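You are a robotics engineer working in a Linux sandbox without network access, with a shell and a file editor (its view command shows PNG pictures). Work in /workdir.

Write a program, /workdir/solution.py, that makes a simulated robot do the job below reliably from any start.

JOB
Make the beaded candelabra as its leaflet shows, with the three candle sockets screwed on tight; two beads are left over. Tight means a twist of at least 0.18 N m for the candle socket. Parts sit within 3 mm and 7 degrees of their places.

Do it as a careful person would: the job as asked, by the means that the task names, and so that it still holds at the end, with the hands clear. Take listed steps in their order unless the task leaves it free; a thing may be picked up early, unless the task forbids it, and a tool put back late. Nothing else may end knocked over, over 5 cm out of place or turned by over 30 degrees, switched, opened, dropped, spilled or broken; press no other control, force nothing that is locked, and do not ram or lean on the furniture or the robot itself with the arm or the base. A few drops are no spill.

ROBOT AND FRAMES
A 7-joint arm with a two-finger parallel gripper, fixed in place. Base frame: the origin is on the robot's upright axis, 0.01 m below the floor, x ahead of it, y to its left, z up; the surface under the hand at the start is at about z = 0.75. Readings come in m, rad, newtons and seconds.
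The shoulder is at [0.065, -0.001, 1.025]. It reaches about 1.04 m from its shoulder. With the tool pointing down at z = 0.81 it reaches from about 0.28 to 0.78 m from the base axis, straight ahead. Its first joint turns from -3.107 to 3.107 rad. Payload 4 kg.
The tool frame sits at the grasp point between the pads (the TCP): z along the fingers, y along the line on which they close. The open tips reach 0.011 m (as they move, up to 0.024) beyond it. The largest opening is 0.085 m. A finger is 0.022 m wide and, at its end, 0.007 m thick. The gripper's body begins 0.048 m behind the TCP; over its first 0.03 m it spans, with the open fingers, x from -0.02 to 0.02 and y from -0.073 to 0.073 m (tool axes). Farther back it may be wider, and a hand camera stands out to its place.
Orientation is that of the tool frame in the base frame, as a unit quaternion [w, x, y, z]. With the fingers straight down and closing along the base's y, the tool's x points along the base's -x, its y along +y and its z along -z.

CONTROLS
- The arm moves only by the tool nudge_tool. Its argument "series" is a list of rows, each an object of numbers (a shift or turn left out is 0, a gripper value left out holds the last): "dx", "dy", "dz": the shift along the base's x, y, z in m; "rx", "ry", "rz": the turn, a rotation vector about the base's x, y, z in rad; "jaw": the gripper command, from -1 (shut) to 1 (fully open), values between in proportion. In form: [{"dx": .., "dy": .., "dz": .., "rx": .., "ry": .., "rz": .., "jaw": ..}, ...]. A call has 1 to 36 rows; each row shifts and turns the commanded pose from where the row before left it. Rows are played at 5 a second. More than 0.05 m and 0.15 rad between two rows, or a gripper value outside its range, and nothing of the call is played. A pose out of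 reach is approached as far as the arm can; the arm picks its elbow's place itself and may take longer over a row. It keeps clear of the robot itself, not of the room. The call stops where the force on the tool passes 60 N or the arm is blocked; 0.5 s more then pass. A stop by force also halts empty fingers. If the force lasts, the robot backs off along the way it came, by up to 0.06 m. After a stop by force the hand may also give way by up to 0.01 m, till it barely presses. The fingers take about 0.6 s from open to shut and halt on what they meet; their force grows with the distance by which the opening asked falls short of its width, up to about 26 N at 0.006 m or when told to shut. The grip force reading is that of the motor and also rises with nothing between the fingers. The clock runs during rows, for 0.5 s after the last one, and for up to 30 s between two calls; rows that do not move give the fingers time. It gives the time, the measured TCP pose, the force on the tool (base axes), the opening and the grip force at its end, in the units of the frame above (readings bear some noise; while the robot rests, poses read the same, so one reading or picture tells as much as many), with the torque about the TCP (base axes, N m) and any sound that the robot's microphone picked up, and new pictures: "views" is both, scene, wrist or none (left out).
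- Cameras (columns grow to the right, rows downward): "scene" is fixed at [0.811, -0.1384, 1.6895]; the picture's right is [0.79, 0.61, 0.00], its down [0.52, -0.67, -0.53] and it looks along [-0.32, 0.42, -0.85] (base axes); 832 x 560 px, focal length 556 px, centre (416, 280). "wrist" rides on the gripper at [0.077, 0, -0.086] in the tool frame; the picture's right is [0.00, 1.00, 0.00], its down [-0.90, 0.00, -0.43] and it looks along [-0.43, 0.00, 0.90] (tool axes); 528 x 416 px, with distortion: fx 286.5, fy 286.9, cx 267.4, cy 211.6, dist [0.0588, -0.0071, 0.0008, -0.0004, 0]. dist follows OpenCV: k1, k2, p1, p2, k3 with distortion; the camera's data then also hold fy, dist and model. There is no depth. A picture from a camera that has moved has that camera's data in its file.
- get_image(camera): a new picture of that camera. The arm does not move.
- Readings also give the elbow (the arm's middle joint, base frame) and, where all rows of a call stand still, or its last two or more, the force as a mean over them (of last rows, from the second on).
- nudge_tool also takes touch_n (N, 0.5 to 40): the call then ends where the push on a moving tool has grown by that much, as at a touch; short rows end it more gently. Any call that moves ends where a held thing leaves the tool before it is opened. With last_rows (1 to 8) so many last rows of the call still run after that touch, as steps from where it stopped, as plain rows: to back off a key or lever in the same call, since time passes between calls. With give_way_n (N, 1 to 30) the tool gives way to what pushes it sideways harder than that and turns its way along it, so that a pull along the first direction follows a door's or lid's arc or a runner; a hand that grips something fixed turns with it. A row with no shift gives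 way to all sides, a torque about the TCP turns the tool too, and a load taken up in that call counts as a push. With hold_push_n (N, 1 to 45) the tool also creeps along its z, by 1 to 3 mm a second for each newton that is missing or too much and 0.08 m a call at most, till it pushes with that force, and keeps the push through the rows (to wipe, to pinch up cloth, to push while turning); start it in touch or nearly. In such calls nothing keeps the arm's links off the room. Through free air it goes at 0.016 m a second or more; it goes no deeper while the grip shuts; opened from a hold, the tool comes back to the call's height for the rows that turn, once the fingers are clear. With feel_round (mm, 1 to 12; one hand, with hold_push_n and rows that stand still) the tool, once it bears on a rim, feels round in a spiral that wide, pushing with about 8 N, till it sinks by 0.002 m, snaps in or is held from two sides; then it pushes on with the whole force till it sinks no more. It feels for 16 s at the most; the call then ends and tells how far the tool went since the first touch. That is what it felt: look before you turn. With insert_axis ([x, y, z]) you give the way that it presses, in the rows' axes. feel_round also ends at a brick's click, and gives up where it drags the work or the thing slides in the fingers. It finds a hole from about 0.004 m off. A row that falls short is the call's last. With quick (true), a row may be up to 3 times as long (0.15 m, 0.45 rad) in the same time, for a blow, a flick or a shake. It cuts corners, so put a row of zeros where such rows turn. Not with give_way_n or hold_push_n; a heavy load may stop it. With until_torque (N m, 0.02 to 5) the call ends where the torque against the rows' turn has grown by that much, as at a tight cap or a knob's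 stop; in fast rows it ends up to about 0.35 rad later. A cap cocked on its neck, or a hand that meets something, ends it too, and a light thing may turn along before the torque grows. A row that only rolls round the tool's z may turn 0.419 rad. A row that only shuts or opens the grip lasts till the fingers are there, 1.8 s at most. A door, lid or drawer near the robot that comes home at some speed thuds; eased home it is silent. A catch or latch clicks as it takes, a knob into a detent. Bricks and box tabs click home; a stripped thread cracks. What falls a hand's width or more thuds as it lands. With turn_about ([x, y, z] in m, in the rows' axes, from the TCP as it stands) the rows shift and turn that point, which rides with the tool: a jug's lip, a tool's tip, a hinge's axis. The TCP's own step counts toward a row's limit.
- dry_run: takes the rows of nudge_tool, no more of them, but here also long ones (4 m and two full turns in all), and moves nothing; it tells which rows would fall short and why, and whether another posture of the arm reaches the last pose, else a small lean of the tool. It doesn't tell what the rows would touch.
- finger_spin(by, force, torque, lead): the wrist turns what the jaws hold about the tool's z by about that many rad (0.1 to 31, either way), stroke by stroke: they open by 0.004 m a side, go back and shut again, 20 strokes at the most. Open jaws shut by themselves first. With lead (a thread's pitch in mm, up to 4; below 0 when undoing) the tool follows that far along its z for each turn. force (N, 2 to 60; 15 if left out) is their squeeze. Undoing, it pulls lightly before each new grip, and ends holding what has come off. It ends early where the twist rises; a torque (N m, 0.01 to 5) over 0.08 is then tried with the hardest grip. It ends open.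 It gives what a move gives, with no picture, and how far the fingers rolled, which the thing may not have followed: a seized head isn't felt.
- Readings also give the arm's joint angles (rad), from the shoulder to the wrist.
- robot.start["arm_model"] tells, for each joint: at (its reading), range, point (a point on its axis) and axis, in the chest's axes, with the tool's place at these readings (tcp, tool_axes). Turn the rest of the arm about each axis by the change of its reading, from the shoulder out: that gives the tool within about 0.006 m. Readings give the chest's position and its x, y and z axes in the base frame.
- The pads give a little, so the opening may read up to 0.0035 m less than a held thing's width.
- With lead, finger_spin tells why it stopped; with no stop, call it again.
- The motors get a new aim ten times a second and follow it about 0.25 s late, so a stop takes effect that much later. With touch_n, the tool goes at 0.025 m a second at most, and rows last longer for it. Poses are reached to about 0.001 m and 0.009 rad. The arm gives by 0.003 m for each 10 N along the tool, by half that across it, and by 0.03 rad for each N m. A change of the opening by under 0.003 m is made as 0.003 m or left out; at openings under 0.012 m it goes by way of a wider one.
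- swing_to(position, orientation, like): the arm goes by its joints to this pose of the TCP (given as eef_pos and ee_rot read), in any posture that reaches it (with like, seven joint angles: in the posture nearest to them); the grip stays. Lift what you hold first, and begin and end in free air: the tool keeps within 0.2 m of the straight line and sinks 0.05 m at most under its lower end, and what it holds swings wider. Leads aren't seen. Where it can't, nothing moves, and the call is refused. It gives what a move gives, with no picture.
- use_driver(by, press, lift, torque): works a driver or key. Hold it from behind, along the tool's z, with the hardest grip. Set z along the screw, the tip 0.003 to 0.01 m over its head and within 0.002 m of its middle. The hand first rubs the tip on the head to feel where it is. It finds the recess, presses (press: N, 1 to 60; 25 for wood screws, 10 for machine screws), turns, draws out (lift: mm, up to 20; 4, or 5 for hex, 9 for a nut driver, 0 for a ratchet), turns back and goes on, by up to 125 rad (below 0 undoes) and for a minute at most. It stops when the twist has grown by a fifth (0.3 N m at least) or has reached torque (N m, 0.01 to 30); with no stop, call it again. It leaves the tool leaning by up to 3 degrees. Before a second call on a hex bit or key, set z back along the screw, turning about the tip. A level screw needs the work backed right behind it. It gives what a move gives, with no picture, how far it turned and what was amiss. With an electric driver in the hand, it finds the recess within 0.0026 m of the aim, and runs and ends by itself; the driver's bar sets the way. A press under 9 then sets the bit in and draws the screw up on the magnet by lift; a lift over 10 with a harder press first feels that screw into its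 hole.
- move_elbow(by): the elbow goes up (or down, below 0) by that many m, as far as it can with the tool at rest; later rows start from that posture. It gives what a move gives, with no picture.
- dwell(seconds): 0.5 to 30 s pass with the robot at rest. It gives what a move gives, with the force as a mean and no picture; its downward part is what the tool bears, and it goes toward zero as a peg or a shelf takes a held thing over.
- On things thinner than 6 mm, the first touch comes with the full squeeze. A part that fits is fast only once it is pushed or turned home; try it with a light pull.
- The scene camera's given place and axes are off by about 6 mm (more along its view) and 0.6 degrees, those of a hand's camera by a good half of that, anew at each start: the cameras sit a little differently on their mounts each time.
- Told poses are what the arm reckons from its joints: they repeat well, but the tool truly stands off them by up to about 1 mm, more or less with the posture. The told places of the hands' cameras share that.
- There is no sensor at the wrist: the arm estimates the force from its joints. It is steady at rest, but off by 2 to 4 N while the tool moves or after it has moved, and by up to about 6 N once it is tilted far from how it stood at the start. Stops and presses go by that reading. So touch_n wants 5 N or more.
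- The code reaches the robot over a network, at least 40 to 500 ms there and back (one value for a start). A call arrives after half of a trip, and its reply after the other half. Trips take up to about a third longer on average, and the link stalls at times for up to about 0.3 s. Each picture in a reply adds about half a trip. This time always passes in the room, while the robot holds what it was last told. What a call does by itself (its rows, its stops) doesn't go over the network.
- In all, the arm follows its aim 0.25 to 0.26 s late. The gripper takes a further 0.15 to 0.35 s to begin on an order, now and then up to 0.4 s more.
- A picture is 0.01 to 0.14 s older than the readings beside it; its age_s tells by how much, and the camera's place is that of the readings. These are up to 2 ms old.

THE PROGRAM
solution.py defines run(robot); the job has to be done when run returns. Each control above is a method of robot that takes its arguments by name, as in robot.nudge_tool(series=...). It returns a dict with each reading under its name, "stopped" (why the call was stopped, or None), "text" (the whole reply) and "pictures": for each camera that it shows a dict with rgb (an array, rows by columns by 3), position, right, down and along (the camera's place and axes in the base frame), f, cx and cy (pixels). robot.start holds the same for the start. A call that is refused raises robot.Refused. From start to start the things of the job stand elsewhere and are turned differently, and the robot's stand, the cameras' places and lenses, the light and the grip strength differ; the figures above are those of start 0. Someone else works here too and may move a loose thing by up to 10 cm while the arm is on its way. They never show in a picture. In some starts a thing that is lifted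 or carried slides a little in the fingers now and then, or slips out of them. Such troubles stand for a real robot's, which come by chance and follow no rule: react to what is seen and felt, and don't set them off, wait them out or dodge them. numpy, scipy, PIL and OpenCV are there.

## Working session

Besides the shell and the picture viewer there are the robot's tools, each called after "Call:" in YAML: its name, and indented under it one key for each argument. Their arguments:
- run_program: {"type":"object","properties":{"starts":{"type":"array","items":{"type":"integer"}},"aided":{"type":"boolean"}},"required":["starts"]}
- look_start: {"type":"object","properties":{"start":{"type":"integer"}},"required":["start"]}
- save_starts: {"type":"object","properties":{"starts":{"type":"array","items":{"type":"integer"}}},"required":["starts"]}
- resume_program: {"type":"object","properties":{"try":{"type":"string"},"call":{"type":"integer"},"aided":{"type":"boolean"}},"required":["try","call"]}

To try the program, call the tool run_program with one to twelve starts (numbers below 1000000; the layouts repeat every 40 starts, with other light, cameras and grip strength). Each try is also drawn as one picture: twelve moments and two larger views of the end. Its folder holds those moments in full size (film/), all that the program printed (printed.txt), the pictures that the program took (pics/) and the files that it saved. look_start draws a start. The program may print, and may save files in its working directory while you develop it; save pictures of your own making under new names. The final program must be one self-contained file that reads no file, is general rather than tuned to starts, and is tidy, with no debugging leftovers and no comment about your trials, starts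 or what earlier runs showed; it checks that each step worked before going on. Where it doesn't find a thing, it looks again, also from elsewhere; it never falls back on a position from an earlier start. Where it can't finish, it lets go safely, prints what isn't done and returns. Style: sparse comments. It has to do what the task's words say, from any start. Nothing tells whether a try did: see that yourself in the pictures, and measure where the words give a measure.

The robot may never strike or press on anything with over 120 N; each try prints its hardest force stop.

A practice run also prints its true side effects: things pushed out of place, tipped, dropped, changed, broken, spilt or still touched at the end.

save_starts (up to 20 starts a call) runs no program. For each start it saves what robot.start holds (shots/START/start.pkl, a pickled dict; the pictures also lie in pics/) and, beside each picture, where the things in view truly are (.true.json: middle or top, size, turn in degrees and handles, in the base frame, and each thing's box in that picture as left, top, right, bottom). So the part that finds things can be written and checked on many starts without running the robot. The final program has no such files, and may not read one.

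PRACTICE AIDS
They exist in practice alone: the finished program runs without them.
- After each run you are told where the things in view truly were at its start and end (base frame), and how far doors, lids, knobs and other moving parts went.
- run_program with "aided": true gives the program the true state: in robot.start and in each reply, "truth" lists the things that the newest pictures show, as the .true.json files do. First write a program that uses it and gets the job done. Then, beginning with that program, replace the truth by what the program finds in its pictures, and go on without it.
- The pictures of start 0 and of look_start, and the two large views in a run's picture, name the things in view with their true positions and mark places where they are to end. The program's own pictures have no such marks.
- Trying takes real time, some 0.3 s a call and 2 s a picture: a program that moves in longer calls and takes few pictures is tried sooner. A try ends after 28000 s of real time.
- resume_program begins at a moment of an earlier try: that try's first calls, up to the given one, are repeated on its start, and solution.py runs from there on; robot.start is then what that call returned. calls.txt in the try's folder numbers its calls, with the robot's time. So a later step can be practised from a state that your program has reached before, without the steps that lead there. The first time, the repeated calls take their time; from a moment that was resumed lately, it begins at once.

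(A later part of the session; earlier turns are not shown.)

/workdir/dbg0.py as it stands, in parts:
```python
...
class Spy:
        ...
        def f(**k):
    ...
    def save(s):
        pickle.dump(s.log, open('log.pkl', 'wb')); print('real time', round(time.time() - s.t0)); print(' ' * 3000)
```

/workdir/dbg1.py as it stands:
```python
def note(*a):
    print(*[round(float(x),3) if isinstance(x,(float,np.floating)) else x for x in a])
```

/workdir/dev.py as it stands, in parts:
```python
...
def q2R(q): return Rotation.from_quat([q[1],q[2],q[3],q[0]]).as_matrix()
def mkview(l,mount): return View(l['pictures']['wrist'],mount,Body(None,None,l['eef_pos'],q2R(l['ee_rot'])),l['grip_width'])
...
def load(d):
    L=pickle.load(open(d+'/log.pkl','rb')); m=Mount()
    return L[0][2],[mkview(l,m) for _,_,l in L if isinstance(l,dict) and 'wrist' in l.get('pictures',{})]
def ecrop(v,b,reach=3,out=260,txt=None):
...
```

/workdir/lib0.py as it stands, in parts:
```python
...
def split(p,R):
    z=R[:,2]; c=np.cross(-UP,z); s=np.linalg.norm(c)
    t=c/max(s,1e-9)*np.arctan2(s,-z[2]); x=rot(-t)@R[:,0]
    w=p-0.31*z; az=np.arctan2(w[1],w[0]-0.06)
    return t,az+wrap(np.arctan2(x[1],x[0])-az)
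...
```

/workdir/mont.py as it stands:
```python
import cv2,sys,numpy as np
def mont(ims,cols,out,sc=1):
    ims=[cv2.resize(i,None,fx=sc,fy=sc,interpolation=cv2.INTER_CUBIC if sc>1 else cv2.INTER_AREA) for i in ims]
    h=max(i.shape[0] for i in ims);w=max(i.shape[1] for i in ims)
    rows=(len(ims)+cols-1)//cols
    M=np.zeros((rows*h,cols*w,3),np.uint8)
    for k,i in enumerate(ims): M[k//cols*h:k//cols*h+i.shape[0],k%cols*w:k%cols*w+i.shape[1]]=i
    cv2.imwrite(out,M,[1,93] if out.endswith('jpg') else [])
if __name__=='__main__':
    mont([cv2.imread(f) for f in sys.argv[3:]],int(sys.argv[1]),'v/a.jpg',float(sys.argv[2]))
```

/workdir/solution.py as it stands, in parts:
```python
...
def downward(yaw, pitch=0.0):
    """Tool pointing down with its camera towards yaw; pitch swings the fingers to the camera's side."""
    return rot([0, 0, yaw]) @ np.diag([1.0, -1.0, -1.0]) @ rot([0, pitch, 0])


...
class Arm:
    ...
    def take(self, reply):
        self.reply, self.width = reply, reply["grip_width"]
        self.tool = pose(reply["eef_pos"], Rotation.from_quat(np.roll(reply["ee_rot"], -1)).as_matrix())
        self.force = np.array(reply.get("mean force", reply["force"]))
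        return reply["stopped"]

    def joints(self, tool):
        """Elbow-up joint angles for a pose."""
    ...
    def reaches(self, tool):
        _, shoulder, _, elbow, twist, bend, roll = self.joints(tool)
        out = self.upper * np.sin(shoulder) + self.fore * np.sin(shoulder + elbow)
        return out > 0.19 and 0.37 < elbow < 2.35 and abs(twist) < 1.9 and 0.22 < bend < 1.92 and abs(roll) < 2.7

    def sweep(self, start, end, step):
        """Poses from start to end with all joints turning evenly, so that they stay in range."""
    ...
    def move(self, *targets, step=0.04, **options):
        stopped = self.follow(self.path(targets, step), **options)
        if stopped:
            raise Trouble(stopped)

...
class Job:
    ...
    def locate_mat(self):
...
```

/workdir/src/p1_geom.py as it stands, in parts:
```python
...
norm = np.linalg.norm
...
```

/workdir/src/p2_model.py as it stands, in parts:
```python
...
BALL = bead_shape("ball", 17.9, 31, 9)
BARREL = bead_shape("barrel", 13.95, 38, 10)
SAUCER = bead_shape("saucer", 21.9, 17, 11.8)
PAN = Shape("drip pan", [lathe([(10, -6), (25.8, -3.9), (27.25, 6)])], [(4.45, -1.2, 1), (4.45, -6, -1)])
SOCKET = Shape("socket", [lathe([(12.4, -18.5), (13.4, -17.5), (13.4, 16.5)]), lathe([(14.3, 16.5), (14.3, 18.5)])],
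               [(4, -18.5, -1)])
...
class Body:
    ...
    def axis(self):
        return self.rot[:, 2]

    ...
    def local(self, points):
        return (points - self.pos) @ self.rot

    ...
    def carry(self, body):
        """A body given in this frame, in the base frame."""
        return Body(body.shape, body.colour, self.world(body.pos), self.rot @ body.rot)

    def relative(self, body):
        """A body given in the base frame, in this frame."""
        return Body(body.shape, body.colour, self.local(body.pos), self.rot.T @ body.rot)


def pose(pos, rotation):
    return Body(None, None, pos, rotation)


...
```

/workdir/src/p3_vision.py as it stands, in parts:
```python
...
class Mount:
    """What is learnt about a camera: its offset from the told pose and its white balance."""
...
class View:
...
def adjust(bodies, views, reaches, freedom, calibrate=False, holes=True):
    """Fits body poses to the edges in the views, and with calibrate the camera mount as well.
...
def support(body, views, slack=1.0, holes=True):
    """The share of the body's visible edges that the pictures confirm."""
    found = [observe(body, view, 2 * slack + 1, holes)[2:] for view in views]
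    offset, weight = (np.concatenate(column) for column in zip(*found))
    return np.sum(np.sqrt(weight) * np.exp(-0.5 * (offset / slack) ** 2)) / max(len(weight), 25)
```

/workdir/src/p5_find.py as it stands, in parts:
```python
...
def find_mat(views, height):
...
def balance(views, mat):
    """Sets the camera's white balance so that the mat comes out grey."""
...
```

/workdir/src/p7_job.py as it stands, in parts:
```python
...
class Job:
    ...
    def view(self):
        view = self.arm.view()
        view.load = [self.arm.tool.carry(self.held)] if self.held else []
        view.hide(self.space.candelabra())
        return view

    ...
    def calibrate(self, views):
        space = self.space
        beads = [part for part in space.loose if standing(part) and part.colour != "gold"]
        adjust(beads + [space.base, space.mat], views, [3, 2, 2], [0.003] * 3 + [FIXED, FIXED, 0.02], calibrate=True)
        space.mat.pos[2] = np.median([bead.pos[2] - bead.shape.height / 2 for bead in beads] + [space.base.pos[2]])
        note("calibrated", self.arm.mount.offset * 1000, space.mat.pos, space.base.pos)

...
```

```bash
cd /workdir && grep -n "TROUBLE" runs/011_start{0,1,32}/printed.txt | cut -c1-200; n=$(grep -n TROUBLE runs/011_start0/printed.txt | head -1 | cut -d: -f1); sed -n "$((n-16)),$((n+3))p" runs/011_start0/printed.txt | cut -c1-220; echo; tail -n 62 runs/011_start1/printed.txt | cut -c1-220
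```

```text
runs/011_start0/printed.txt:302:TROUBLE stopped in row 5: the held thing left the tool; the commanded pose is now the measured one
runs/011_start0/printed.txt:506:TROUBLE no cream barrel is to be seen
runs/011_start1/printed.txt:339:TROUBLE the cream barrel is no longer where it was
runs/011_start32/printed.txt:59:TROUBLE the purple barrel is no longer where it was
  #219 nudge 1  t=466.6 p=[0.5588, 0.3671, 1.0034] F=[-0.8, 1.7, -1.5] w=0.0468   real=0.4
  #220 nudge 10  t=469.1 p=[0.3138, 0.3621, 0.9902] F=[-0.3, 0.1, -1.6] w=0.0468   real=1.2
  #221 swing 0  t=471.4 p=[0.314, 0.3623, 0.9904] F=[-1.9, 0.6, -3.0] w=0.0468   real=1.0
  #222 nudge 5 {'views': 'wrist'} t=473.0 p=[0.3145, 0.3638, 0.8525] F=[-0.5, 0.7, -0.9] w=0.0468   real=1.1
  #223 nudge 1  t=473.9 p=[0.3146, 0.3638, 0.8529] F=[-0.4, 0.8, -1.0] w=0.0468   real=0.4
  #224 nudge 25  t=479.7 p=[0.3143, 0.3636, 0.8526] F=[-1.5, 1.8, -2.7] w=0.0468   real=2.6
  #225 swing 0  t=482.6 p=[0.3135, 0.3633, 0.8526] F=[-1.6, 0.0, -2.7] w=0.0468   real=1.3
  #226 nudge 2 {'views': 'wrist'} t=484.1 p=[0.3151, 0.363, 0.8524] F=[-1.4, 0.5, -1.2] w=0.0439   real=0.9
hover cream barrel [-0.144  0.29   0.441] [-0.  0.  1.] [0.98, 0.98]
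  #227 nudge 2  t=485.3 p=[0.3141, 0.3627, 0.8319] F=[-1.3, 1.9, -1.6] w=0.0439   real=0.6
  #228 nudge 8 {'touch_n': 8} t=487.5 p=[0.3151, 0.3639, 0.7928] F=[-1.0, 1.5, -0.7] w=0.0439   real=1.1
  #229 nudge 1 {'views': 'wrist'} t=489.2 p=[0.3151, 0.364, 0.7931] F=[-1.2, 1.3, -0.4] w=0.0271   real=4.6
closed [ 0.077 -0.233 14.368] [-0.154 -1.263 14.368] 0.773
  #230 nudge 4  t=490.6 p=[0.3149, 0.3637, 0.8527] F=[-0.4, 1.5, -2.0] w=0.0271   real=2.5
  #231 nudge 5  t=492.4 p=[0.3144, 0.3643, 0.9902] F=[0.3, 0.8, -1.8] w=0.0271   real=1.8
  #232 nudge 25  t=493.8 p=[0.347, 0.3813, 0.9952] F=[-1.7, -0.3, -2.1] w=0.0 stopped in row 5: the held thing left the tool; the commanded pose is  {'heard': 'thud'} real=1.5
TROUBLE stopped in row 5: the held thing left the tool; the commanded pose is now the measured one
  #233 nudge 4  t=495.1 p=[0.3471, 0.381, 1.0551] F=[-1.8, 0.4, -2.3] w=0.0  {'heard': 'thud'} real=1.0
  #234 nudge 1  t=496.7 p=[0.3471, 0.3809, 1.0549] F=[-1.9, 0.3, -2.3] w=0.0848   real=1.0
  #235 nudge 11 {'views': 'wrist'} t=499.5 p=[0.3445, 0.487, 1.0606] F=[-0.2, 0.1, -3.1] w=0.0848   real=1.6

  #492 nudge 22  t=1179.5 p=[0.4549, 0.2393, 0.9268] F=[2.1, -2.4, 0.1] w=0.0663   real=2.7
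  #493 swing 0  t=1181.8 p=[0.4551, 0.2392, 0.927] F=[2.2, -2.2, 1.0] w=0.0663   real=1.2
  #494 nudge 3 {'views': 'wrist'} t=1183.0 p=[0.4542, 0.2385, 0.843] F=[2.5, -1.9, 0.2] w=0.0446   real=1.0
hover gold socket [ 0.187 -0.009  0.126] [-0.504  0.863  0.022] [0.99, 0.93, 0.98]
  #495 nudge 2  t=1184.1 p=[0.4527, 0.241, 0.8232] F=[1.4, -4.1, 0.4] w=0.0446   real=0.6
  #496 nudge 8 {'touch_n': 8} t=1186.3 p=[0.4508, 0.2466, 0.7844] F=[1.2, -2.0, -0.6] w=0.0446   real=1.2
  #497 nudge 1 {'views': 'wrist'} t=1188.3 p=[0.4504, 0.2465, 0.7841] F=[1.8, -1.3, -0.7] w=0.0267   real=6.2
  #498 nudge 4  t=1189.7 p=[0.4555, 0.2379, 0.8433] F=[0.3, -2.0, 0.4] w=0.0267   real=3.1
  #499 nudge 1  t=1190.6 p=[0.455, 0.2385, 0.8663] F=[1.6, -0.6, -0.2] w=0.0267   real=0.9
  #500 nudge 17  t=1194.7 p=[0.5524, 0.1928, 0.8659] F=[1.5, -4.0, -2.0] w=0.0267   real=4.8
  #501 swing 0  t=1196.5 p=[0.5525, 0.1939, 0.8668] F=[0.8, -3.8, -1.3] w=0.0267   real=2.2
  #502 nudge 2  t=1197.5 p=[0.5528, 0.194, 0.8149] F=[2.0, -3.4, 0.2] w=0.0267   real=1.3
  #503 nudge 11 {'touch_n': 6} t=1200.3 p=[0.5528, 0.1939, 0.784] F=[2.5, -3.5, -0.4] w=0.0267   real=3.6
  #504 nudge 1  t=1201.5 p=[0.5528, 0.194, 0.784] F=[2.6, -3.6, -0.3] w=0.0449   real=3.3
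  #505 nudge 4  t=1202.9 p=[0.5575, 0.2013, 0.8431] F=[3.3, -3.0, 0.5] w=0.0449   real=0.8
  #506 nudge 2 {'views': 'wrist'} t=1204.0 p=[0.5632, 0.2116, 0.8438] F=[1.3, -2.5, 0.6] w=0.0449   real=0.9
  #507 nudge 1  t=1204.9 p=[0.5631, 0.2115, 0.8436] F=[1.3, -2.5, 0.6] w=0.0449   real=0.5
  #508 nudge 25  t=1210.7 p=[0.5447, 0.1785, 0.8441] F=[1.4, -2.5, -0.7] w=0.0449   real=3.0
  #509 swing 0  t=1212.9 p=[0.544, 0.1793, 0.8437] F=[0.9, -2.1, -0.3] w=0.0449   real=1.2
  #510 nudge 2 {'views': 'wrist'} t=1213.9 p=[0.5441, 0.1793, 0.8437] F=[0.8, -2.3, -0.1] w=0.0449   real=0.9
inspect gold socket [ 0.249  1.236 -1.008] [-0.496 -0.869  0.002] [-0.5   -0.866  0.02 ] [0.95, 0.9]
plan gold socket [0.554 0.196 0.77 ] [ 0.359  0.621 -0.697] 0.045 (array([0.22 , 0.   , 0.019]), 0.009023516491499435)
  #511 nudge 8 {'views': 'wrist'} t=1216.8 p=[0.5234, 0.1437, 0.8254] F=[0.8, -2.8, -2.7] w=0.0449   real=1.7
hover gold socket [ 0.128 -0.106 -0.001] [-0.494 -0.87   0.016] [0.95, 0.97, 0.94]
  #512 nudge 2  t=1217.9 p=[0.531, 0.156, 0.8105] F=[0.2, -2.3, -1.9] w=0.0449   real=0.5
  #513 nudge 8 {'touch_n': 8} t=1220.1 p=[0.5447, 0.1806, 0.7837] F=[0.5, -2.9, -3.5] w=0.0449   real=1.0
  #514 nudge 1 {'views': 'wrist'} t=1221.8 p=[0.5443, 0.1811, 0.7839] F=[0.8, -2.8, -3.0] w=0.0264   real=5.6
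  #515 nudge 4  t=1223.3 p=[0.5219, 0.143, 0.8253] F=[2.5, -2.0, -4.3] w=0.0264   real=2.7
  #516 nudge 1  t=1224.2 p=[0.5222, 0.1435, 0.8252] F=[2.5, -1.9, -4.3] w=0.0264   real=0.8
  #517 swing_to REFUSED it found no way there; nothing moved
Traceback (most recent call last):
  File "solution.py", line 1319, in run
    job.build()
    ~~~~~~~~~^^
  File "solution.py", line 1276, in build
    self.fetch(colour, shape)
    ~~~~~~~~~~^^^^^^^^^^^^^^^
  File "solution.py", line 1175, in fetch
    part = self.set_down(grip.rest, grip.opening)
  File "solution.py", line 1145, in set_down
    self.travel(shifted(tool, 0.03 * UP))
    ~~~~~~~~~~~^^^^^^^^^^^^^^^^^^^^^^^^^^
  File "solution.py", line 1002, in travel
    arm.right_elbow(0.6)
    ~~~~~~~~~~~~~~~^^^^^
  File "solution.py", line 529, in right_elbow
    stopped = self.take(self.robot.swing_to(position=self.aim.pos.tolist(), orientation=quaternion.tolist(),
                        ~~~~~~~~~~~~~~~~~~~^^^^^^^^^^^^^^^^^^^^^^^^^^^^^^^^^^^^^^^^^^^^^^^^^^^^^^^^^^^^^^^^^
  File "solution.py", line 1301, in f
    try: l = getattr(s.r, name)(**k)
             ~~~~~~~~~~~~~~~~~~^^^^^
Refused: it found no way there; nothing moved

real time 1394
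                                                                                                                                                                                                                            
```

View /workdir/runs/011_start0/film.png

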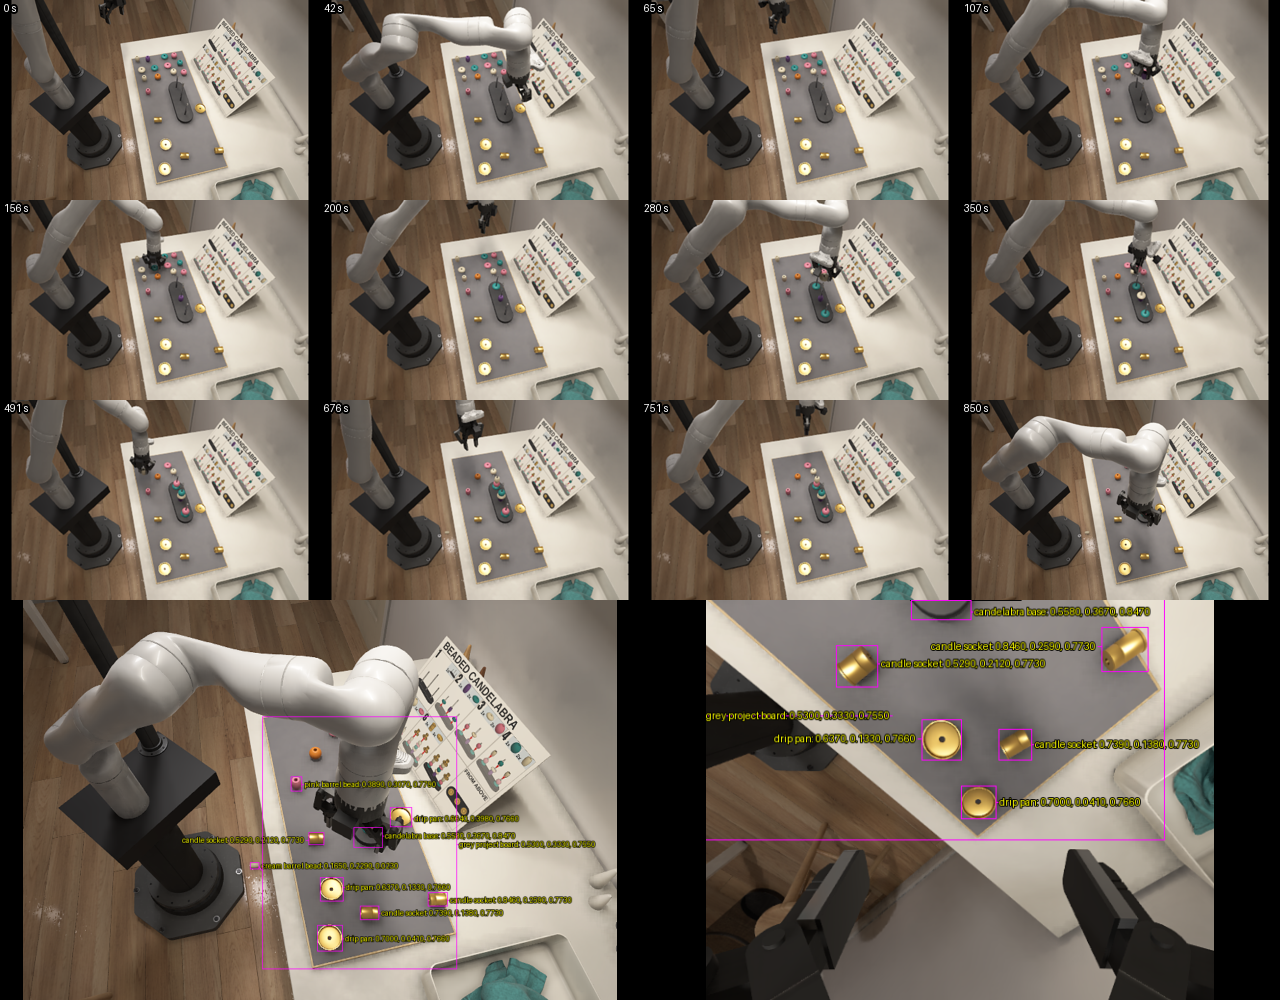

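```bash
cd /workdir && n=$(grep -n TROUBLE runs/011_start2/printed.txt | head -1 | cut -d: -f1); sed -n "$((n-5)),$((n+2))p" runs/011_start2/printed.txt | cut -c1-200; python - <<'E'
import pickle
for s in (1,2,32):
    L=pickle.load(open(f'runs/011_start{s}/log.pkl','rb'))
    for i,(n,k,l) in enumerate(L):
        if n=='finger_spin':
            p=L[i-1][2]
            print(s,i,round(l['t']-p['t']),l['stopped'],{a:b for a,b in l.items() if 'roll' in a or 'turn' in a[:8] or a=='heard'},l['force'],l['ft_torque'],l['grip_width'],l['joint angles'][6])
print(L[i-1][2]['text'][:100]); print([l['text'] for n,k,l in L if n=='finger_spin'][-1])
L=pickle.load(open(f'runs/011_start1/log.pkl','rb'))
print(L[-1][1], L[-2][2]['joint angles'])
E
for s in 2 32; do awk '/^  #/{n=$2; if($0~/touch_n/)n="touch"; if($0~/views/)n=n"V"; split($NF,a,"="); T[n]+=a[2]; C[n]++} END{for(k in T)printf "%s %d calls %.0f s; ", k,C[k],T[k]; print ""}' runs/011_start$s/printed.txt; done; grep -h "^enter" runs/011*/printed.txt | awk '{print $2,$3,$4}' | sort | uniq -c
```

```text
  #125 nudge 8 {'touch_n': 8} t=271.8 p=[0.1961, 0.4548, 0.7834] F=[2.5, -0.4, 2.4] w=0.0597   real=1.1
  #126 nudge 1 {'views': 'wrist'} t=273.5 p=[0.1961, 0.4546, 0.7836] F=[2.6, -0.4, 2.2] w=0.0435   real=4.0
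closed [ 0.695 -0.117 15.385] [ 0.397 -0.216 15.386] 0.899
  #127 nudge 4  t=274.9 p=[0.196, 0.4545, 0.844] F=[1.7, 0.4, 0.5] w=0.0435   real=2.0
  #128 nudge 6  t=276.1 p=[0.1962, 0.4539, 0.9167] F=[1.5, 0.1, 0.8] w=0.0196 stopped in row 4: the held thing left the tool; the commanded pose is   real=1.9
TROUBLE stopped in row 4: the held thing left the tool; the commanded pose is now the measured one
  #129 nudge 4  t=277.5 p=[0.1963, 0.4536, 0.9773] F=[0.7, -0.3, 0.6] w=0.0   real=1.4
  #130 nudge 1  t=279.1 p=[0.1962, 0.4537, 0.977] F=[0.8, -0.4, 0.5] w=0.0847   real=0.8
1 456 63 None {'fingers rolled': 16.581} [0.9, -3.1, -0.7] [0.57, -0.06, 0.1] 0.0396 -3.033
1 457 54 the twist at the wrist rose to the torque asked for {'fingers rolled': 8.936} [0.4, -2.4, -0.1] [0.44, -0.33, 0.14] 0.0403 -1.77
2 462 64 None {'fingers rolled': 16.581} [2.8, -0.2, 0.0] [0.17, 0.45, 0.1] 0.0412 -2.981
2 463 66 the twist at the wrist rose to the torque asked for {'fingers rolled': 9.809} [0.7, -0.5, -0.3] [0.12, 0.02, 0.08] 0.0405 -0.745
2 552 62 None {'fingers rolled': 15.184} [1.9, -0.3, -0.3] [0.05, -0.02, 0.01] 0.0409 -2.909
2 553 70 it turns too hard, or the strokes slip, at about 0.33 N m {'fingers rolled': 11.013} [2.4, -0.9, -0.6] [0.18, 0.15, -0.01] 0.0395 -2.138
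2 638 62 None {'fingers rolled': 15.01} [1.5, 0.1, -0.3] [0.15, 0.05, 0.11] 0.0409 -2.89
2 639 68 the twist at the wrist rose to the torque asked for {'fingers rolled': 10.559} [1.3, -0.1, -1.0] [0.22, -0.05, -0.04] 0.0401 -1.696
32 492 64 None {'fingers rolled': 16.93} [1.9, 1.2, 0.7] [-0.14, 0.38, -0.03] 0.0403 -3.063
32 493 53 the twist at the wrist rose to the torque asked for {'fingers rolled': 8.5} [1.7, 0.3, -1.4] [-0.02, 0.2, -0.07] 0.0403 -1.592
32 561 63 None {'fingers rolled': 15.533} [1.5, 1.0, 1.3] [-0.08, 0.26, 0.01] 0.0413 -3.005
32 562 63 the twist at the wrist rose to the torque asked for {'fingers rolled': 9.652} [4.0, 0.3, 1.3] [0.0, 0.51, -0.06] 0.0413 -0.845
32 631 64 None {'fingers rolled': 15.533} [1.4, 1.7, -1.2] [-0.19, 0.13, 0.03] 0.0406 -3.058
32 632 64 the twist at the wrist rose to the torque asked for {'fingers rolled': 9.652} [1.3, 0.0, -0.3] [0.09, 0.19, -0.03] 0.0403 -0.761
t: 1813.5
eef_pos: [0.4742, 0.258, 0.9422]
ee_rot: [-0.005, 0.982, -0.187, -0.003]
force: [1.3, 0.0,
t: 1813.5
eef_pos: [0.4742, 0.258, 0.9422]
ee_rot: [-0.005, 0.982, -0.187, -0.003]
force: [1.3, 0.0, -0.3]
mean force: [1.28, 0.14, -0.4]
ft_torque: [0.09, 0.19, -0.03]
grip_width: 0.0403
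gripper_force: 0.0
joint angles: [0.757, 0.52, 0.328, 1.529, -0.192, 1.124, -0.761]
elbow: [0.217, 0.141, 1.389]
chest position: [-0.0002, -0.0, 1.0247]
chest axes: [[1.0, 0.0, 0.0], [0.0, 1.0, 0.0], [0.0, 0.0, 1.0]]
fingers rolled: 9.652
strokes: 6
stopped: the twist at the wrist rose to the torque asked for
{'position': [0.522853385727043, 0.1441235897610158, 0.8253794702164194], 'orientation': [0.3385441847144859, -0.46052082372796166, 0.7973403797319372, 0.19379557466013964], 'like': [-0.13595520956753196, 0.7079715475430312, 0.0, 2.1738230167836425, -1.6995709633260405, 0.7337384556701011, -0.35866541631756105]} [-0.787, 1.016, -0.983, 2.154, -0.723, -0.04, -1.129]
swing 82 calls 135 s; nudgeV 168 calls 287 s; nudge 322 calls 604 s; finge 6 calls 1227 s; touch 62 calls 158 s; 
swing 90 calls 166 s; nudgeV 166 calls 283 s; nudge 312 calls 638 s; finge 6 calls 1199 s; touch 59 calls 193 s; 
     54 (0, 0) False
      2 (0, 0) True
```

```bash
cd /workdir && cat > t9.py <<'E'
from dev import *
def inhand(l):
    T=pose(l['eef_pos'],q2R(l['ee_rot']))
    tr=l.get('truth') or []
    if isinstance(tr,dict): tr=sum(tr.values(),[])
    c=[(norm(T.local(np.array(t['middle']))),t) for t in tr if 'middle' in t]
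    if not c: return None
    d,t=min(c,key=lambda x:x[0])
    return (t,T.local(np.array(t['middle']))*1000) if d<.03 else None
def pairs(d):
    L=pickle.load(open(d+'/log.pkl','rb')); out=[]; first=None
    for i,(n,k,l) in enumerate(L):
        if not isinstance(l,dict): continue
        if n=='nudge_tool' and k['series'][0].get('jaw')==-1: first=i; out.append([i])
        elif n=='finger_spin' or (n=='nudge_tool' and 'jaw' in k['series'][0]) or l['grip_width']<.02: first=None
        elif first and l.get('pictures'): out[-1].append(i)
    return L,[o for o in out if len(o)>1]
if __name__=='__main__':
  for d in sorted(glob.glob(sys.argv[1])):
    L,P=pairs(d); print(d)
    if d.endswith('start0'): print(inhand(L[P[0][0]][2]))
    for p in P:
        h=[inhand(L[i][2]) for i in p]
        if h[0] and h[-1]:
            dd=h[-1][1]-h[0][1]
            if norm(dd)>1.2: print('  ',p,h[0][0]['name'],dd.round(1),h[0][0]['size'],h[-1][0]['size'],[L[i][2]['grip_width'] for i in p])
        else: print('  ',p,'no truth')
E
python t9.py 'runs/011*'
```

```text
runs/011_start0
None
   [49, 54, 58, 61] no truth
   [76, 81, 85, 88] no truth
   [103, 107, 110, 113] no truth
   [127, 132, 136, 139] no truth
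   [152, 157, 161, 165] no truth
   [180, 184, 187, 190] no truth
   [203, 207, 211, 214] no truth
   [280, 285, 289, 293] no truth
runs/011_start1
   [48, 53, 57, 61] no truth
   [75, 80, 84, 88] no truth
   [103, 108, 112, 116] no truth
   [130, 135, 139, 143] no truth
   [159, 163, 167, 171] no truth
   [184, 189, 193, 197] no truth
   [211, 216, 220, 224] no truth
   [238, 243, 247, 251] no truth
   [312, 317, 321, 325] no truth
   [339, 344, 348, 352] no truth
   [367, 372, 376, 380] no truth
   [395, 399, 403, 407] no truth
   [442, 446, 450, 454] no truth
   [469, 473, 477, 481] no truth
runs/011_start2
   [48, 53, 57, 60] no truth
   [75, 80, 84, 87] no truth
   [101, 105, 108, 111] no truth
   [174, 179, 183, 186] no truth
   [199, 204, 208, 211] no truth
   [242, 247, 251, 255] no truth
   [270, 274, 278, 282] no truth
   [296, 301, 305, 308] no truth
   [322, 327, 331, 335] no truth
   [349, 354, 358, 361] no truth
   [376, 381, 385, 388] no truth
   [403, 407, 411, 414] no truth
   [449, 453, 457, 460] no truth
   [475, 479, 483, 487] no truth
   [537, 542, 546, 550] no truth
   [578, 583, 587, 590] no truth
   [624, 629, 633, 636] no truth
runs/011_start32
   [95, 100, 104, 108] no truth
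   [123, 127, 131, 135] no truth
   [150, 155, 159, 163] no truth
   [177, 182, 186, 190] no truth
   [204, 209, 213, 217] no truth
   [232, 237, 241, 245] no truth
   [260, 265, 269, 273] no truth
   [288, 292, 296, 300] no truth
   [347, 352, 356, 360] no truth
   [375, 380, 384, 388] no truth
   [403, 408, 412, 416] no truth
   [431, 435, 439, 443] no truth
   [478, 482, 486, 490] no truth
   [504, 508, 512, 516] no truth
   [546, 551, 555, 559] no truth
   [573, 577, 581, 585] no truth
   [616, 621, 625, 629] no truth
```

```bash
cd /workdir && python - <<'E'
import pickle
L=pickle.load(open('runs/011_start0/log.pkl','rb'))
print(str(L[49][2].get('truth'))[:700])
E
```

```text
[{'name': 'teal saucer bead', 'centre': [0.297, 0.577, 0.768], 'size': [0.044, 0.042, 0.017], 'yaw': -40.0, 'tilt': 0, 'foot_top_z': [0.76, 0.777]}, {'name': 'pink ball bead', 'centre': [0.464, 0.54, 0.776], 'size': [0.036, 0.034, 0.032], 'yaw': -40.0, 'tilt': 0, 'foot_top_z': [0.76, 0.792]}, {'name': 'cream barrel bead', 'centre': [0.185, 0.452, 0.779], 'size': [0.028, 0.027, 0.038], 'yaw': 152.0, 'tilt': 0, 'foot_top_z': [0.76, 0.798]}, {'name': 'drip pan', 'centre': [0.664, 0.398, 0.766], 'size': [0.054, 0.054, 0.012], 'yaw': -11.0, 'tilt': 0, 'foot_top_z': [0.76, 0.772]}, {'name': 'purple barrel bead', 'centre': [0.236, 0.49, 0.78], 'size': [0.028, 0.027, 0.038], 'yaw': 158.0, 'tilt': 0,
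```

```bash
cd /workdir && sed -i "s/'middle'/'centre'/g; s/if norm(dd)>1.2: print('  ',p,h\[0\]\[0\]\['name'\],dd.round(1),h\[0\]\[0\]\['size'\],h\[-1\]\[0\]\['size'\]/if norm(dd)>1.4 or h[-1][0]['tilt']>1: print('  ',p,h[0][0]['name'],dd.round(1),[x[0]['tilt'] for x in h]/" t9.py && python t9.py 'runs/011*'
```

```text
runs/011_start0
({'name': 'purple barrel bead', 'centre': [0.236, 0.49, 0.78], 'size': [0.028, 0.027, 0.038], 'yaw': 158.0, 'tilt': 0, 'foot_top_z': [0.761, 0.799]}, array([ 0.1728,  0.4934, 12.8991]))
   [49, 54, 58, 61] purple barrel bead [ 0.2 -0.  -5.2] [0, 0, 1, 0] [0.0264, 0.0264, 0.0264, 0.0264]
   [103, 107, 110, 113] teal saucer bead [-1.1  0.3 -0.9] [1, 1, 1, 1] [0.0437, 0.0437, 0.0437, 0.0437]
runs/011_start1
   [103, 108, 112, 116] teal saucer bead [ 0.4  0.2 -2.1] [0, 1, 0, 4] [0.0419, 0.0419, 0.0419, 0.0416]
   [130, 135, 139, 143] cream saucer bead [ 0.1 -0.7 -1.9] [0, 0, 5, 5] [0.0422, 0.0419, 0.0416, 0.0416]
runs/011_start2
   [199, 204, 208, 211] pink ball bead [-1.9  1.2  0.4] [0, 0, 0, 0] [0.0344, 0.0344, 0.0344, 0.0344]
   [242, 247, 251, 255] pink ball bead [ 1.4 -0.   0. ] [0, 0, 0, 0] [0.0348, 0.0348, 0.0348, 0.0348]
   [403, 407, 411, 414] drip pan [ 0.1 -0.1  5.9] [0, 0, 0, 1] [0.0524, 0.0524, 0.0524, 0.0521]
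   [624, 629, 633, 636] no truth
runs/011_start32
   [347, 352, 356, 360] cream barrel bead [-0.4  0.3 -1.2] [180, 180, 180, 180] [0.0262, 0.0262, 0.0262, 0.0262]
   [375, 380, 384, 388] pink saucer bead [ 0.7  0.  -1. ] [1, 1, 9, 9] [0.0435, 0.0435, 0.0429, 0.0429]
   [546, 551, 555, 559] no truth
```

```bash
cd /workdir && cat > t10.py <<'E'
from t9 import *
import re
SH={'barrel':BARREL,'saucer':SAUCER,'ball':BALL,'pan':PAN,'socket':SOCKET}
def mount_of(d):
    st,V=load(d); mat=find_mat([View(st['pictures']['scene'],Mount()),V[0]],.75); balance(V[1:13],mat); m=V[0].mount
    s=[x for x in open(d+'/printed.txt') if x.startswith('calibrated')][0]
    m.offset=np.array(s[s.index('[')+1:s.index(']')].split(),float)/1000; return m
def fit_in_hand(held,view):
    body=view.tool.carry(held); R=np.kron(np.eye(2),view.tool.rot)
    cov=lambda s:R@np.diag(np.square(s))@R.T
    adjust([body],[view],[16,10],cov([.006,.001,.006,.02,.02,.001]),holes=False)
    adjust([body],[view],[6,3,2,2],cov([.004,.001,.004,.1,.1,.001]))
    return view.tool.relative(body),support(body,[view],1.5)
if __name__=='__main__':
  ims=[]
  for d in sorted(glob.glob(sys.argv[1])):
    L,P=pairs(d); m=mount_of(d); print(d)
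    for p in P:
        h=[inhand(L[i][2]) for i in p]
        if not all(h): continue
        w=h[0][0]['name'].split(); sh=SH[w[1]]; col=w[0] if len(w)==3 else 'gold'
        held=Body(sh,col,[0,0,h[0][1][2]/1000],np.diag([1,-1,-1.]))
        V=[mkview(L[i][2],m) for i in p]; F=[fit_in_hand(held,v) for v in V]
        print('%-18s'%h[0][0]['name'],'true',(h[-1][1]-h[0][1]).round(0)[[0,2]],h[-1][0]['tilt'],'| abs',((F[0][0].pos-held.pos)*1000).round(1)[[0,2]],'| d',*[((f.pos-F[0][0].pos)*1000).round(1)[[0,2]] for f,_ in F[1:]],'| tilt',*[np.degrees(f.axis[:2]).round(0) for f,_ in (F[0],F[2],F[3])],[round(s,2) for _,s in (F[0],F[3])])
        if d.endswith('start2'): ims+=[ecrop(V[k],V[k].tool.carry(F[k][0]),out=200) for k in (0,3)]
  cv2.imwrite('v/a.png',np.vstack([np.hstack(ims[i:i+8]) for i in range(0,32,8)]))
E
python t10.py 'runs/011*' | grep -v ^mat | sed 's/  */ /g'
```

```text
runs/011_start0
purple barrel bead true [ 0. -5.] 0 | abs [ 0.8 -1. ] | d [-4.1 3.2] [-0.2 -4.4] [-7.8 6.2] | tilt [ 1. -0.] [ 1. -0.] [-5. -0.] [0.66, 0.58]
teal saucer bead true [ 0. -0.] 0 | abs [-1. 1.1] | d [0.3 0.3] [-0.9 0.6] [-0.3 -0. ] | tilt [ 1. -0.] [ 2. -0.] [2. 0.] [0.76, 0.91]
teal saucer bead true [-1. -1.] 1 | abs [-0.3 0. ] | d [-0.7 1. ] [-0.8 1.2] [-0.6 0.3] | tilt [2. 1.] [2. 1.] [1. 1.] [0.84, 0.91]
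cream saucer bead true [ 1. -0.] 0 | abs [ 1.1 -1.7] | d [-1.3 2.6] [-0.7 1.3] [0. 0.2] | tilt [-1. 1.] [1. 1.] [-0. -0.] [0.83, 0.92]
pink ball bead true [-0. -0.] 0 | abs [ 1.3 -0.2] | d [-0.6 0.7] [-0.7 0.5] [-0.8 -0.2] | tilt [0. 0.] [1. 1.] [ 1. -0.] [0.78, 0.87]
pink ball bead true [-0. 0.] 0 | abs [-0.2 -0.3] | d [-0.4 0.9] [-0.4 0.5] [-0.2 -0.1] | tilt [1. 0.] [1. 1.] [1. 1.] [0.86, 0.86]
teal ball bead true [0. 0.] 0 | abs [-0.4 -0.2] | d [-0.3 0.3] [-0.7 0.3] [-0.5 0.4] | tilt [ 0. -0.] [1. 0.] [ 1. -1.] [0.67, 0.85]
cream barrel bead true [ 1. -0.] 1 | abs [ 0.8 -0.8] | d [-0.1 -0.2] [-0.2 -0.2] [ 0.1 -1.1] | tilt [2. 0.] [2. 0.] [2. 0.] [0.85, 0.85]
runs/011_start1
purple barrel bead true [-0. 1.] 0 | abs [ 1.1 -1. ] | d [-0.7 0.8] [-0.5 0.7] [-5.1 9.1] | tilt [2. 0.] [2. 0.] [ 4. -3.] [0.55, 0.55]
teal saucer bead true [-1. -0.] 0 | abs [-0.5 1.2] | d [-0.2 -1.2] [-0.4 -0.3] [-0.1 -0.6] | tilt [2. 0.] [2. 0.] [2. 0.] [0.82, 0.85]
teal saucer bead true [ 0. -2.] 4 | abs [ 1.6 -1.4] | d [-2.4 2.2] [-2.2 3. ] [-2. 0.5] | tilt [-1. 1.] [2. 0.] [1. 5.] [0.9, 0.89]
cream saucer bead true [ 0. -2.] 5 | abs [-1.3 1.1] | d [-0.2 -0.1] [ 0.1 -1.9] [ 1.3 -4.3] | tilt [3. 0.] [ 2. -4.] [-1. -5.] [0.84, 0.9]
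pink ball bead true [0. 0.] 0 | abs [ 0.5 -0.2] | d [0.1 0.2] [-0.1 0.4] [0.5 0.3] | tilt [1. 0.] [1. 0.] [1. 0.] [0.84, 0.82]
pink ball bead true [-0. 1.] 0 | abs [ 0.9 -0.1] | d [-0.6 0.1] [-0.2 0.6] [-0.1 0.1] | tilt [0. 0.] [1. 1.] [1. 0.] [0.79, 0.86]
teal ball bead true [-0. -0.] 0 | abs [0.4 0.1] | d [-1. -0.4] [-1.1 0.4] [-1. 0.1] | tilt [0. 0.] [0. 1.] [1. 0.] [0.68, 0.84]
cream barrel bead true [0. 0.] 0 | abs [ 0.7 -0.8] | d [ 0. -0.9] [ 0.1 -0.5] [ 0.3 -0.1] | tilt [2. 0.] [2. 0.] [2. 0.] [0.77, 0.86]
cream barrel bead true [-0. 0.] 0 | abs [ 0.9 -1. ] | d [-0.6 0.3] [-0.2 0.2] [-0.1 -0.3] | tilt [2. 0.] [2. 0.] [2. 0.] [0.71, 0.87]
pink saucer bead true [-0. 0.] 0 | abs [-1. 1.1] | d [-0.6 -0.3] [-0.3 0.2] [ 1.5 -2.9] | tilt [3. 0.] [3. 0.] [-0. -0.] [0.89, 0.86]
cream ball bead true [-0. 1.] 0 | abs [ 0.2 -0.4] | d [-0.6 0.5] [-0. 0.6] [-0.4 0.7] | tilt [1. 0.] [1. 0.] [1. 0.] [0.79, 0.85]
drip pan true [1. 1.] 0 | abs [ 1. -2.7] | d [-0. -0.1] [-1.1 2.4] [0.5 0.1] | tilt [-3. 0.] [-1. -0.] [-3. -0.] [0.94, 0.77]
candle socket true [-0. 0.] 0 | abs [ 0. -0.3] | d [ 0.2 -0.9] [-0. 0.] [ 0.3 -0.4] | tilt [-0. 0.] [-0. 0.] [-1. 1.] [1.0, 0.57]
drip pan true [0. 0.] 0 | abs [ 1. -0.3] | d [ 1.6 -2.3] [0.8 0.2] [ 2.2 -3.1] | tilt [ 0. -0.] [-0. -1.] [-3. -1.] [0.9, 0.93]
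runs/011_start2
purple barrel bead true [0. 1.] 0 | abs [ 1.2 -0.3] | d [-0.1 0.2] [-0.3 0.4] [-3.6 7.7] | tilt [ 1. -0.] [ 1. -0.] [ 4. -4.] [0.69, 0.55]
teal saucer bead true [ 0. -0.] 1 | abs [-1.1 1.8] | d [ 1.4 -2. ] [ 1. -1.] [ 0.3 -0.1] | tilt [2. 0.] [1. 2.] [2. 1.] [0.72, 0.82]
teal saucer bead true [-1. 0.] 0 | abs [0.3 0.2] | d [-1.2 0.9] [-1.2 1.1] [-0.5 0. ] | tilt [ 1. -1.] [ 2. -0.] [-0. 0.] [0.9, 0.91]
cream saucer bead true [-0. -0.] 0 | abs [0.9 0.2] | d [-0.7 0.7] [-0. -0.5] [ 0.6 -1.3] | tilt [ 2. -0.] [1. 1.] [ 0. -1.] [0.8, 0.93]
pink ball bead true [-2. 0.] 0 | abs [ 0.7 -0.1] | d [-1.2 0.4] [-1.2 0.5] [-0.5 0.4] | tilt [ 0. -0.] [1. 0.] [ 0. -0.] [0.87, 0.82]
pink ball bead true [1. 0.] 0 | abs [0.4 0.2] | d [-0.5 0.5] [-0.5 0. ] [ 0.4 -0.3] | tilt [-0. 0.] [1. 1.] [1. 1.] [0.83, 0.86]
teal ball bead true [-0. 1.] 0 | abs [1.2 0.1] | d [-0.9 0.8] [-0.8 0.7] [-0.4 0.4] | tilt [ 0. -0.] [1. 0.] [ 2. -0.] [0.74, 0.84]
cream barrel bead true [-1. 0.] 0 | abs [ 1. -1.1] | d [0.3 0.1] [0.6 0.3] [-0. 0.4] | tilt [ 2. -0.] [ 2. -0.] [ 2. -0.] [0.81, 0.81]
cream barrel bead true [0. 0.] 1 | abs [ 1.2 -0.6] | d [-0.6 0.7] [-0.4 0.4] [ 0.1 -0.6] | tilt [ 2. -1.] [ 1. -1.] [ 2. -1.] [0.77, 0.79]
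pink saucer bead true [ 1. -0.] 1 | abs [-0.1 0.5] | d [-0.3 0.6] [ 0.2 -0.5] [ 0.9 -1.3] | tilt [2. 0.] [1. 1.] [-0. 0.] [0.89, 0.87]
cream ball bead true [0. 0.] 0 | abs [ 1.4 -0.9] | d [-0.8 1.5] [-0.7 1.5] [-0.3 0.4] | tilt [ 1. -0.] [ 0. -0.] [2. 1.] [0.81, 0.82]
drip pan true [0. 6.] 1 | abs [ 3.1 -3.1] | d [-0.5 0.6] [-0.7 1. ] [-0.3 5.7] | tilt [-4. 0.] [-3. -1.] [-4. 0.] [0.93, 0.91]
candle socket true [ 0. -0.] 0 | abs [ 0.5 -0.7] | d [0. 0.2] [-0.2 0.4] [0.1 0.3] | tilt [ 0. -0.] [0. 0.] [0. 0.] [1.0, 0.59]
drip pan true [0. 0.] 0 | abs [ 1.4 -0.2] | d [ 0.4 -0.3] [ 0.6 -0.6] [ 1.4 -2.7] | tilt [ 0. -0.] [-1. 0.] [-3. -0.] [0.86, 0.93]
candle socket true [ 1. -0.] 1 | abs [ 0.9 -0.4] | d [-0.6 0.1] [-0.1 -0.4] [-0.1 -0.1] | tilt [-0. -0.] [0. 0.] [0. 0.] [0.99, 0.57]
drip pan true [0. 0.] 0 | abs [ 2. -2.8] | d [-1.9 2.7] [-1.4 2.4] [-0.2 -0. ] | tilt [-4. 0.] [-1. 0.] [-3. -0.] [0.93, 0.92]
runs/011_start32
purple barrel bead true [ 0. -0.] 0 | abs [-0.1 -0.7] | d [-0.3 0.5] [-0.1 0.6] [-4. 8.7] | tilt [ 1. -0.] [ 1. -0.] [ 3. -3.] [0.7, 0.55]
teal saucer bead true [1. 1.] 0 | abs [-0.3 0.1] | d [-1. 1.5] [-0.8 1.4] [-1.3 2.1] | tilt [ 0. -0.] [2. 1.] [ 2. -0.] [0.91, 0.85]
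teal saucer bead true [1. 1.] 0 | abs [-1. 0.4] | d [-0.6 0.6] [-0.7 1.1] [-0.9 1.5] | tilt [1. 1.] [2. 1.] [2. 1.] [0.86, 0.9]
cream saucer bead true [ 1. -0.] 1 | abs [0.2 0.4] | d [-0.3 1. ] [-0.4 0.7] [ 1.4 -2.1] | tilt [2. 0.] [2. 0.] [-1. -1.] [0.84, 0.92]
pink ball bead true [1. 0.] 0 | abs [ 0.4 -0.6] | d [-0.3 0.3] [-0.8 0.2] [ 0.2 -0.2] | tilt [0. 0.] [1. 1.] [ 0. -0.] [0.86, 0.83]
pink ball bead true [0. 0.] 0 | abs [ 0.7 -0.6] | d [-0.5 0.7] [-0.6 0.5] [-0. 0.2] | tilt [-0. 0.] [0. 1.] [1. 1.] [0.84, 0.86]
teal ball bead true [-0. -0.] 0 | abs [ 0.6 -0.8] | d [-0.4 0.8] [-0.8 0.8] [-0.9 1. ] | tilt [-1. -0.] [-0. 0.] [ 1. -0.] [0.74, 0.85]
cream barrel bead true [-0. -1.] 0 | abs [ 1.3 -1.4] | d [-3.4 5.5] [-0.2 0.4] [-0.5 0.6] | tilt [ 1. -0.] [ 2. -0.] [ 1. -0.] [0.87, 0.81]
cream barrel bead true [-0. -1.] 180 | abs [ 0.4 -1.7] | d [-0.8 -0.5] [-0.8 -0.5] [-5.3 7.5] | tilt [ 2. -0.] [ 1. -0.] [-2. 7.] [0.75, 0.46]
pink saucer bead true [ 1. -1.] 9 | abs [ 0.6 -0.4] | d [-1.8 1.6] [-0.5 -0.2] [ 0.4 -1.6] | tilt [1. 1.] [ 1. 10.] [-0. 9.] [0.95, 0.86]
cream ball bead true [ 1. -0.] 1 | abs [ 1.1 -0. ] | d [-0.8 0. ] [ 0.1 -0.5] [ 0.3 -1. ] | tilt [ 0. -0.] [0. 0.] [1. 1.] [0.8, 0.83]
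drip pan true [-0. -1.] 1 | abs [ 1.3 -1.3] | d [ 0.8 -2. ] [ 0.1 -1.6] [ 0.5 -2.6] | tilt [-1. 1.] [-3. -1.] [-4. -0.] [0.87, 0.77]
candle socket true [-1. -0.] 0 | abs [-0.3 -0. ] | d [ 0.1 -0.6] [-0.8 0. ] [-0.1 -0.3] | tilt [-0. -0.] [-0. 0.] [0. 0.] [0.99, 0.57]
drip pan true [ 0. -1.] 1 | abs [ 0.8 -1. ] | d [-0.6 0.2] [-0.1 -0.7] [ 1.1 -2.6] | tilt [1. 0.] [-1. -1.] [-3. -1.] [0.87, 0.95]
drip pan true [ 0. -0.] 0 | abs [ 2.5 -3.4] | d [-1.9 2.5] [-1.5 1.8] [ 0.4 -0.5] | tilt [-3. -0.] [-1. 0.] [-4. -1.] [0.91, 0.89]
candle socket true [-0. 1.] 0 | abs [0.3 0.1] | d [ 3.3 -2.8] [ 3.4 -3.2] [ 0.5 -0.4] | tilt [-1. -0.] [1. 0.] [-0. -0.] [1.0, 0.55]
```

View /workdir/v/a.png

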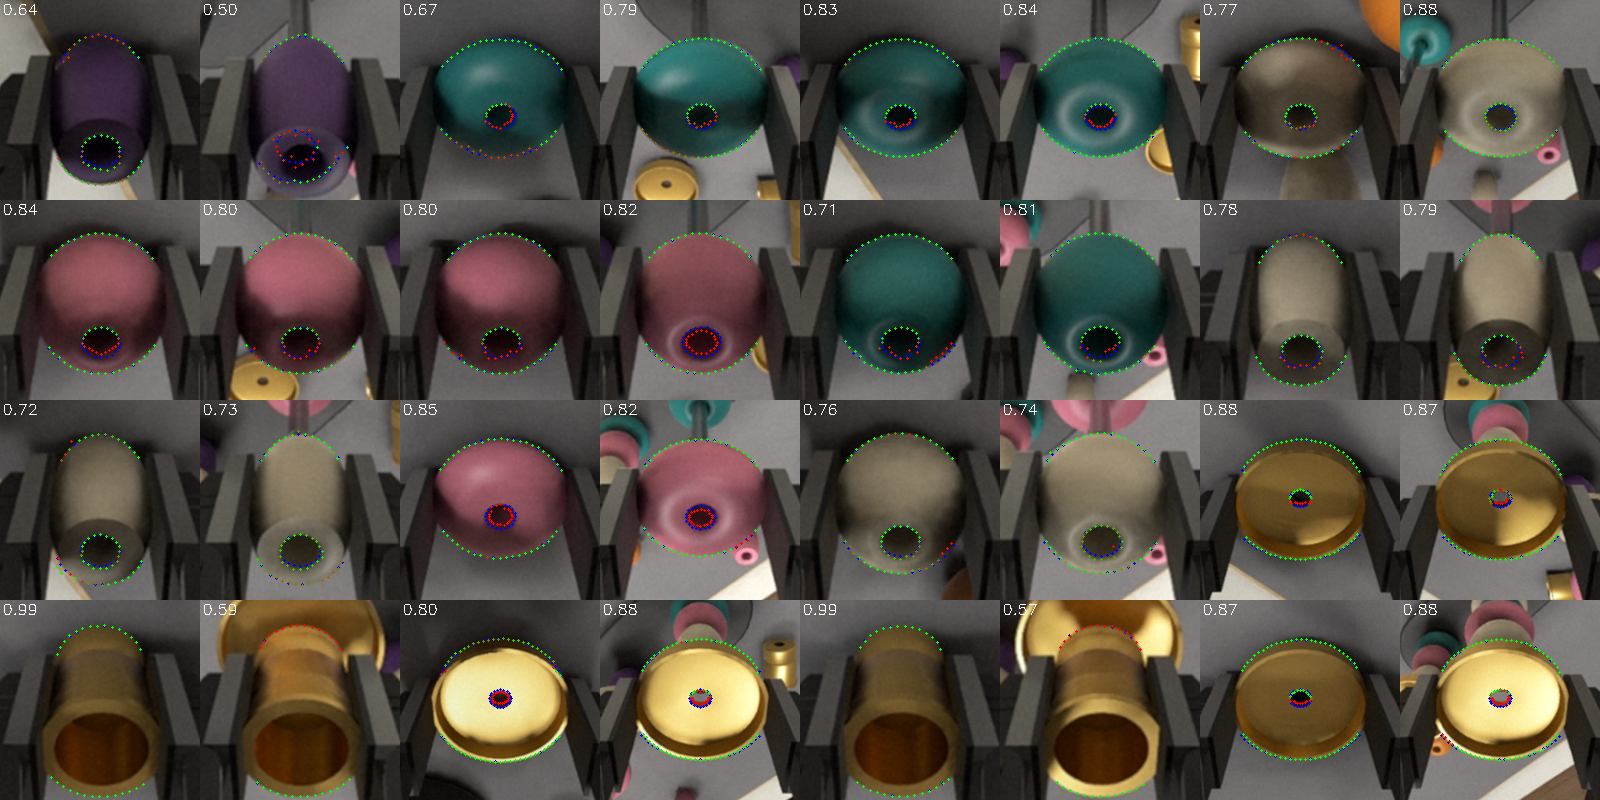

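```bash
cd /workdir && cat > exp4.py <<'E'
def run(r):
    robot=Spy(r); job=Job(robot); arm=job.arm
    def show(t): print(t,np.array(arm.reply['joint angles']),arm.joints(arm.tool),arm.reply['elbow'],(arm.tool.pos-arm.aim.pos)*1000)
    try:
        job.locate_mat(); z=job.space.mat.pos[2]
        for p,yaw,pitch in (([.4,.3,z+.25],.6,0),([.4,.3,z+.25],3.0,0),([.4,.3,z+.25],-1.8,0),([.55,.15,z+.15],-1.5,0.2),([.55,.15,z+.15],1.0,0.4),([.52,.14,z+.13],1.04,0.8),([.58,.14,z+.13],0.5,-0.75),([.25,.45,z+.2],-1.2,0),([.25,.45,z+.2],3.3,0)):
            t=pose(p,downward(yaw,pitch)); print(arm.reaches(t))
            if p[0]<.3 or p==[.55,.15,z+.15] and yaw<0:
                arm.move(pose([*arm.aim.pos[:2],z+.27],arm.aim.rot)); arm.move(*arm.sweep(arm.aim,pose([*p[:2],z+.27],t.rot),.04))
            arm.move(*arm.sweep(arm.aim,t,.04)); show('before')
            try:
                l=robot.move_elbow(by=0.2); arm.take(l); show('after '); print([x for x in l['text'].split('\n') if 'elbow' in x or 'stop' in x])
            except r.Refused as e: print(e)
    except Exception as e:
        import traceback; print(traceback.format_exc())
    finally: robot.save()
E
cat src/p*.py dbg0.py dbg1.py exp4.py > solution.py
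```

```text
(no output)
```

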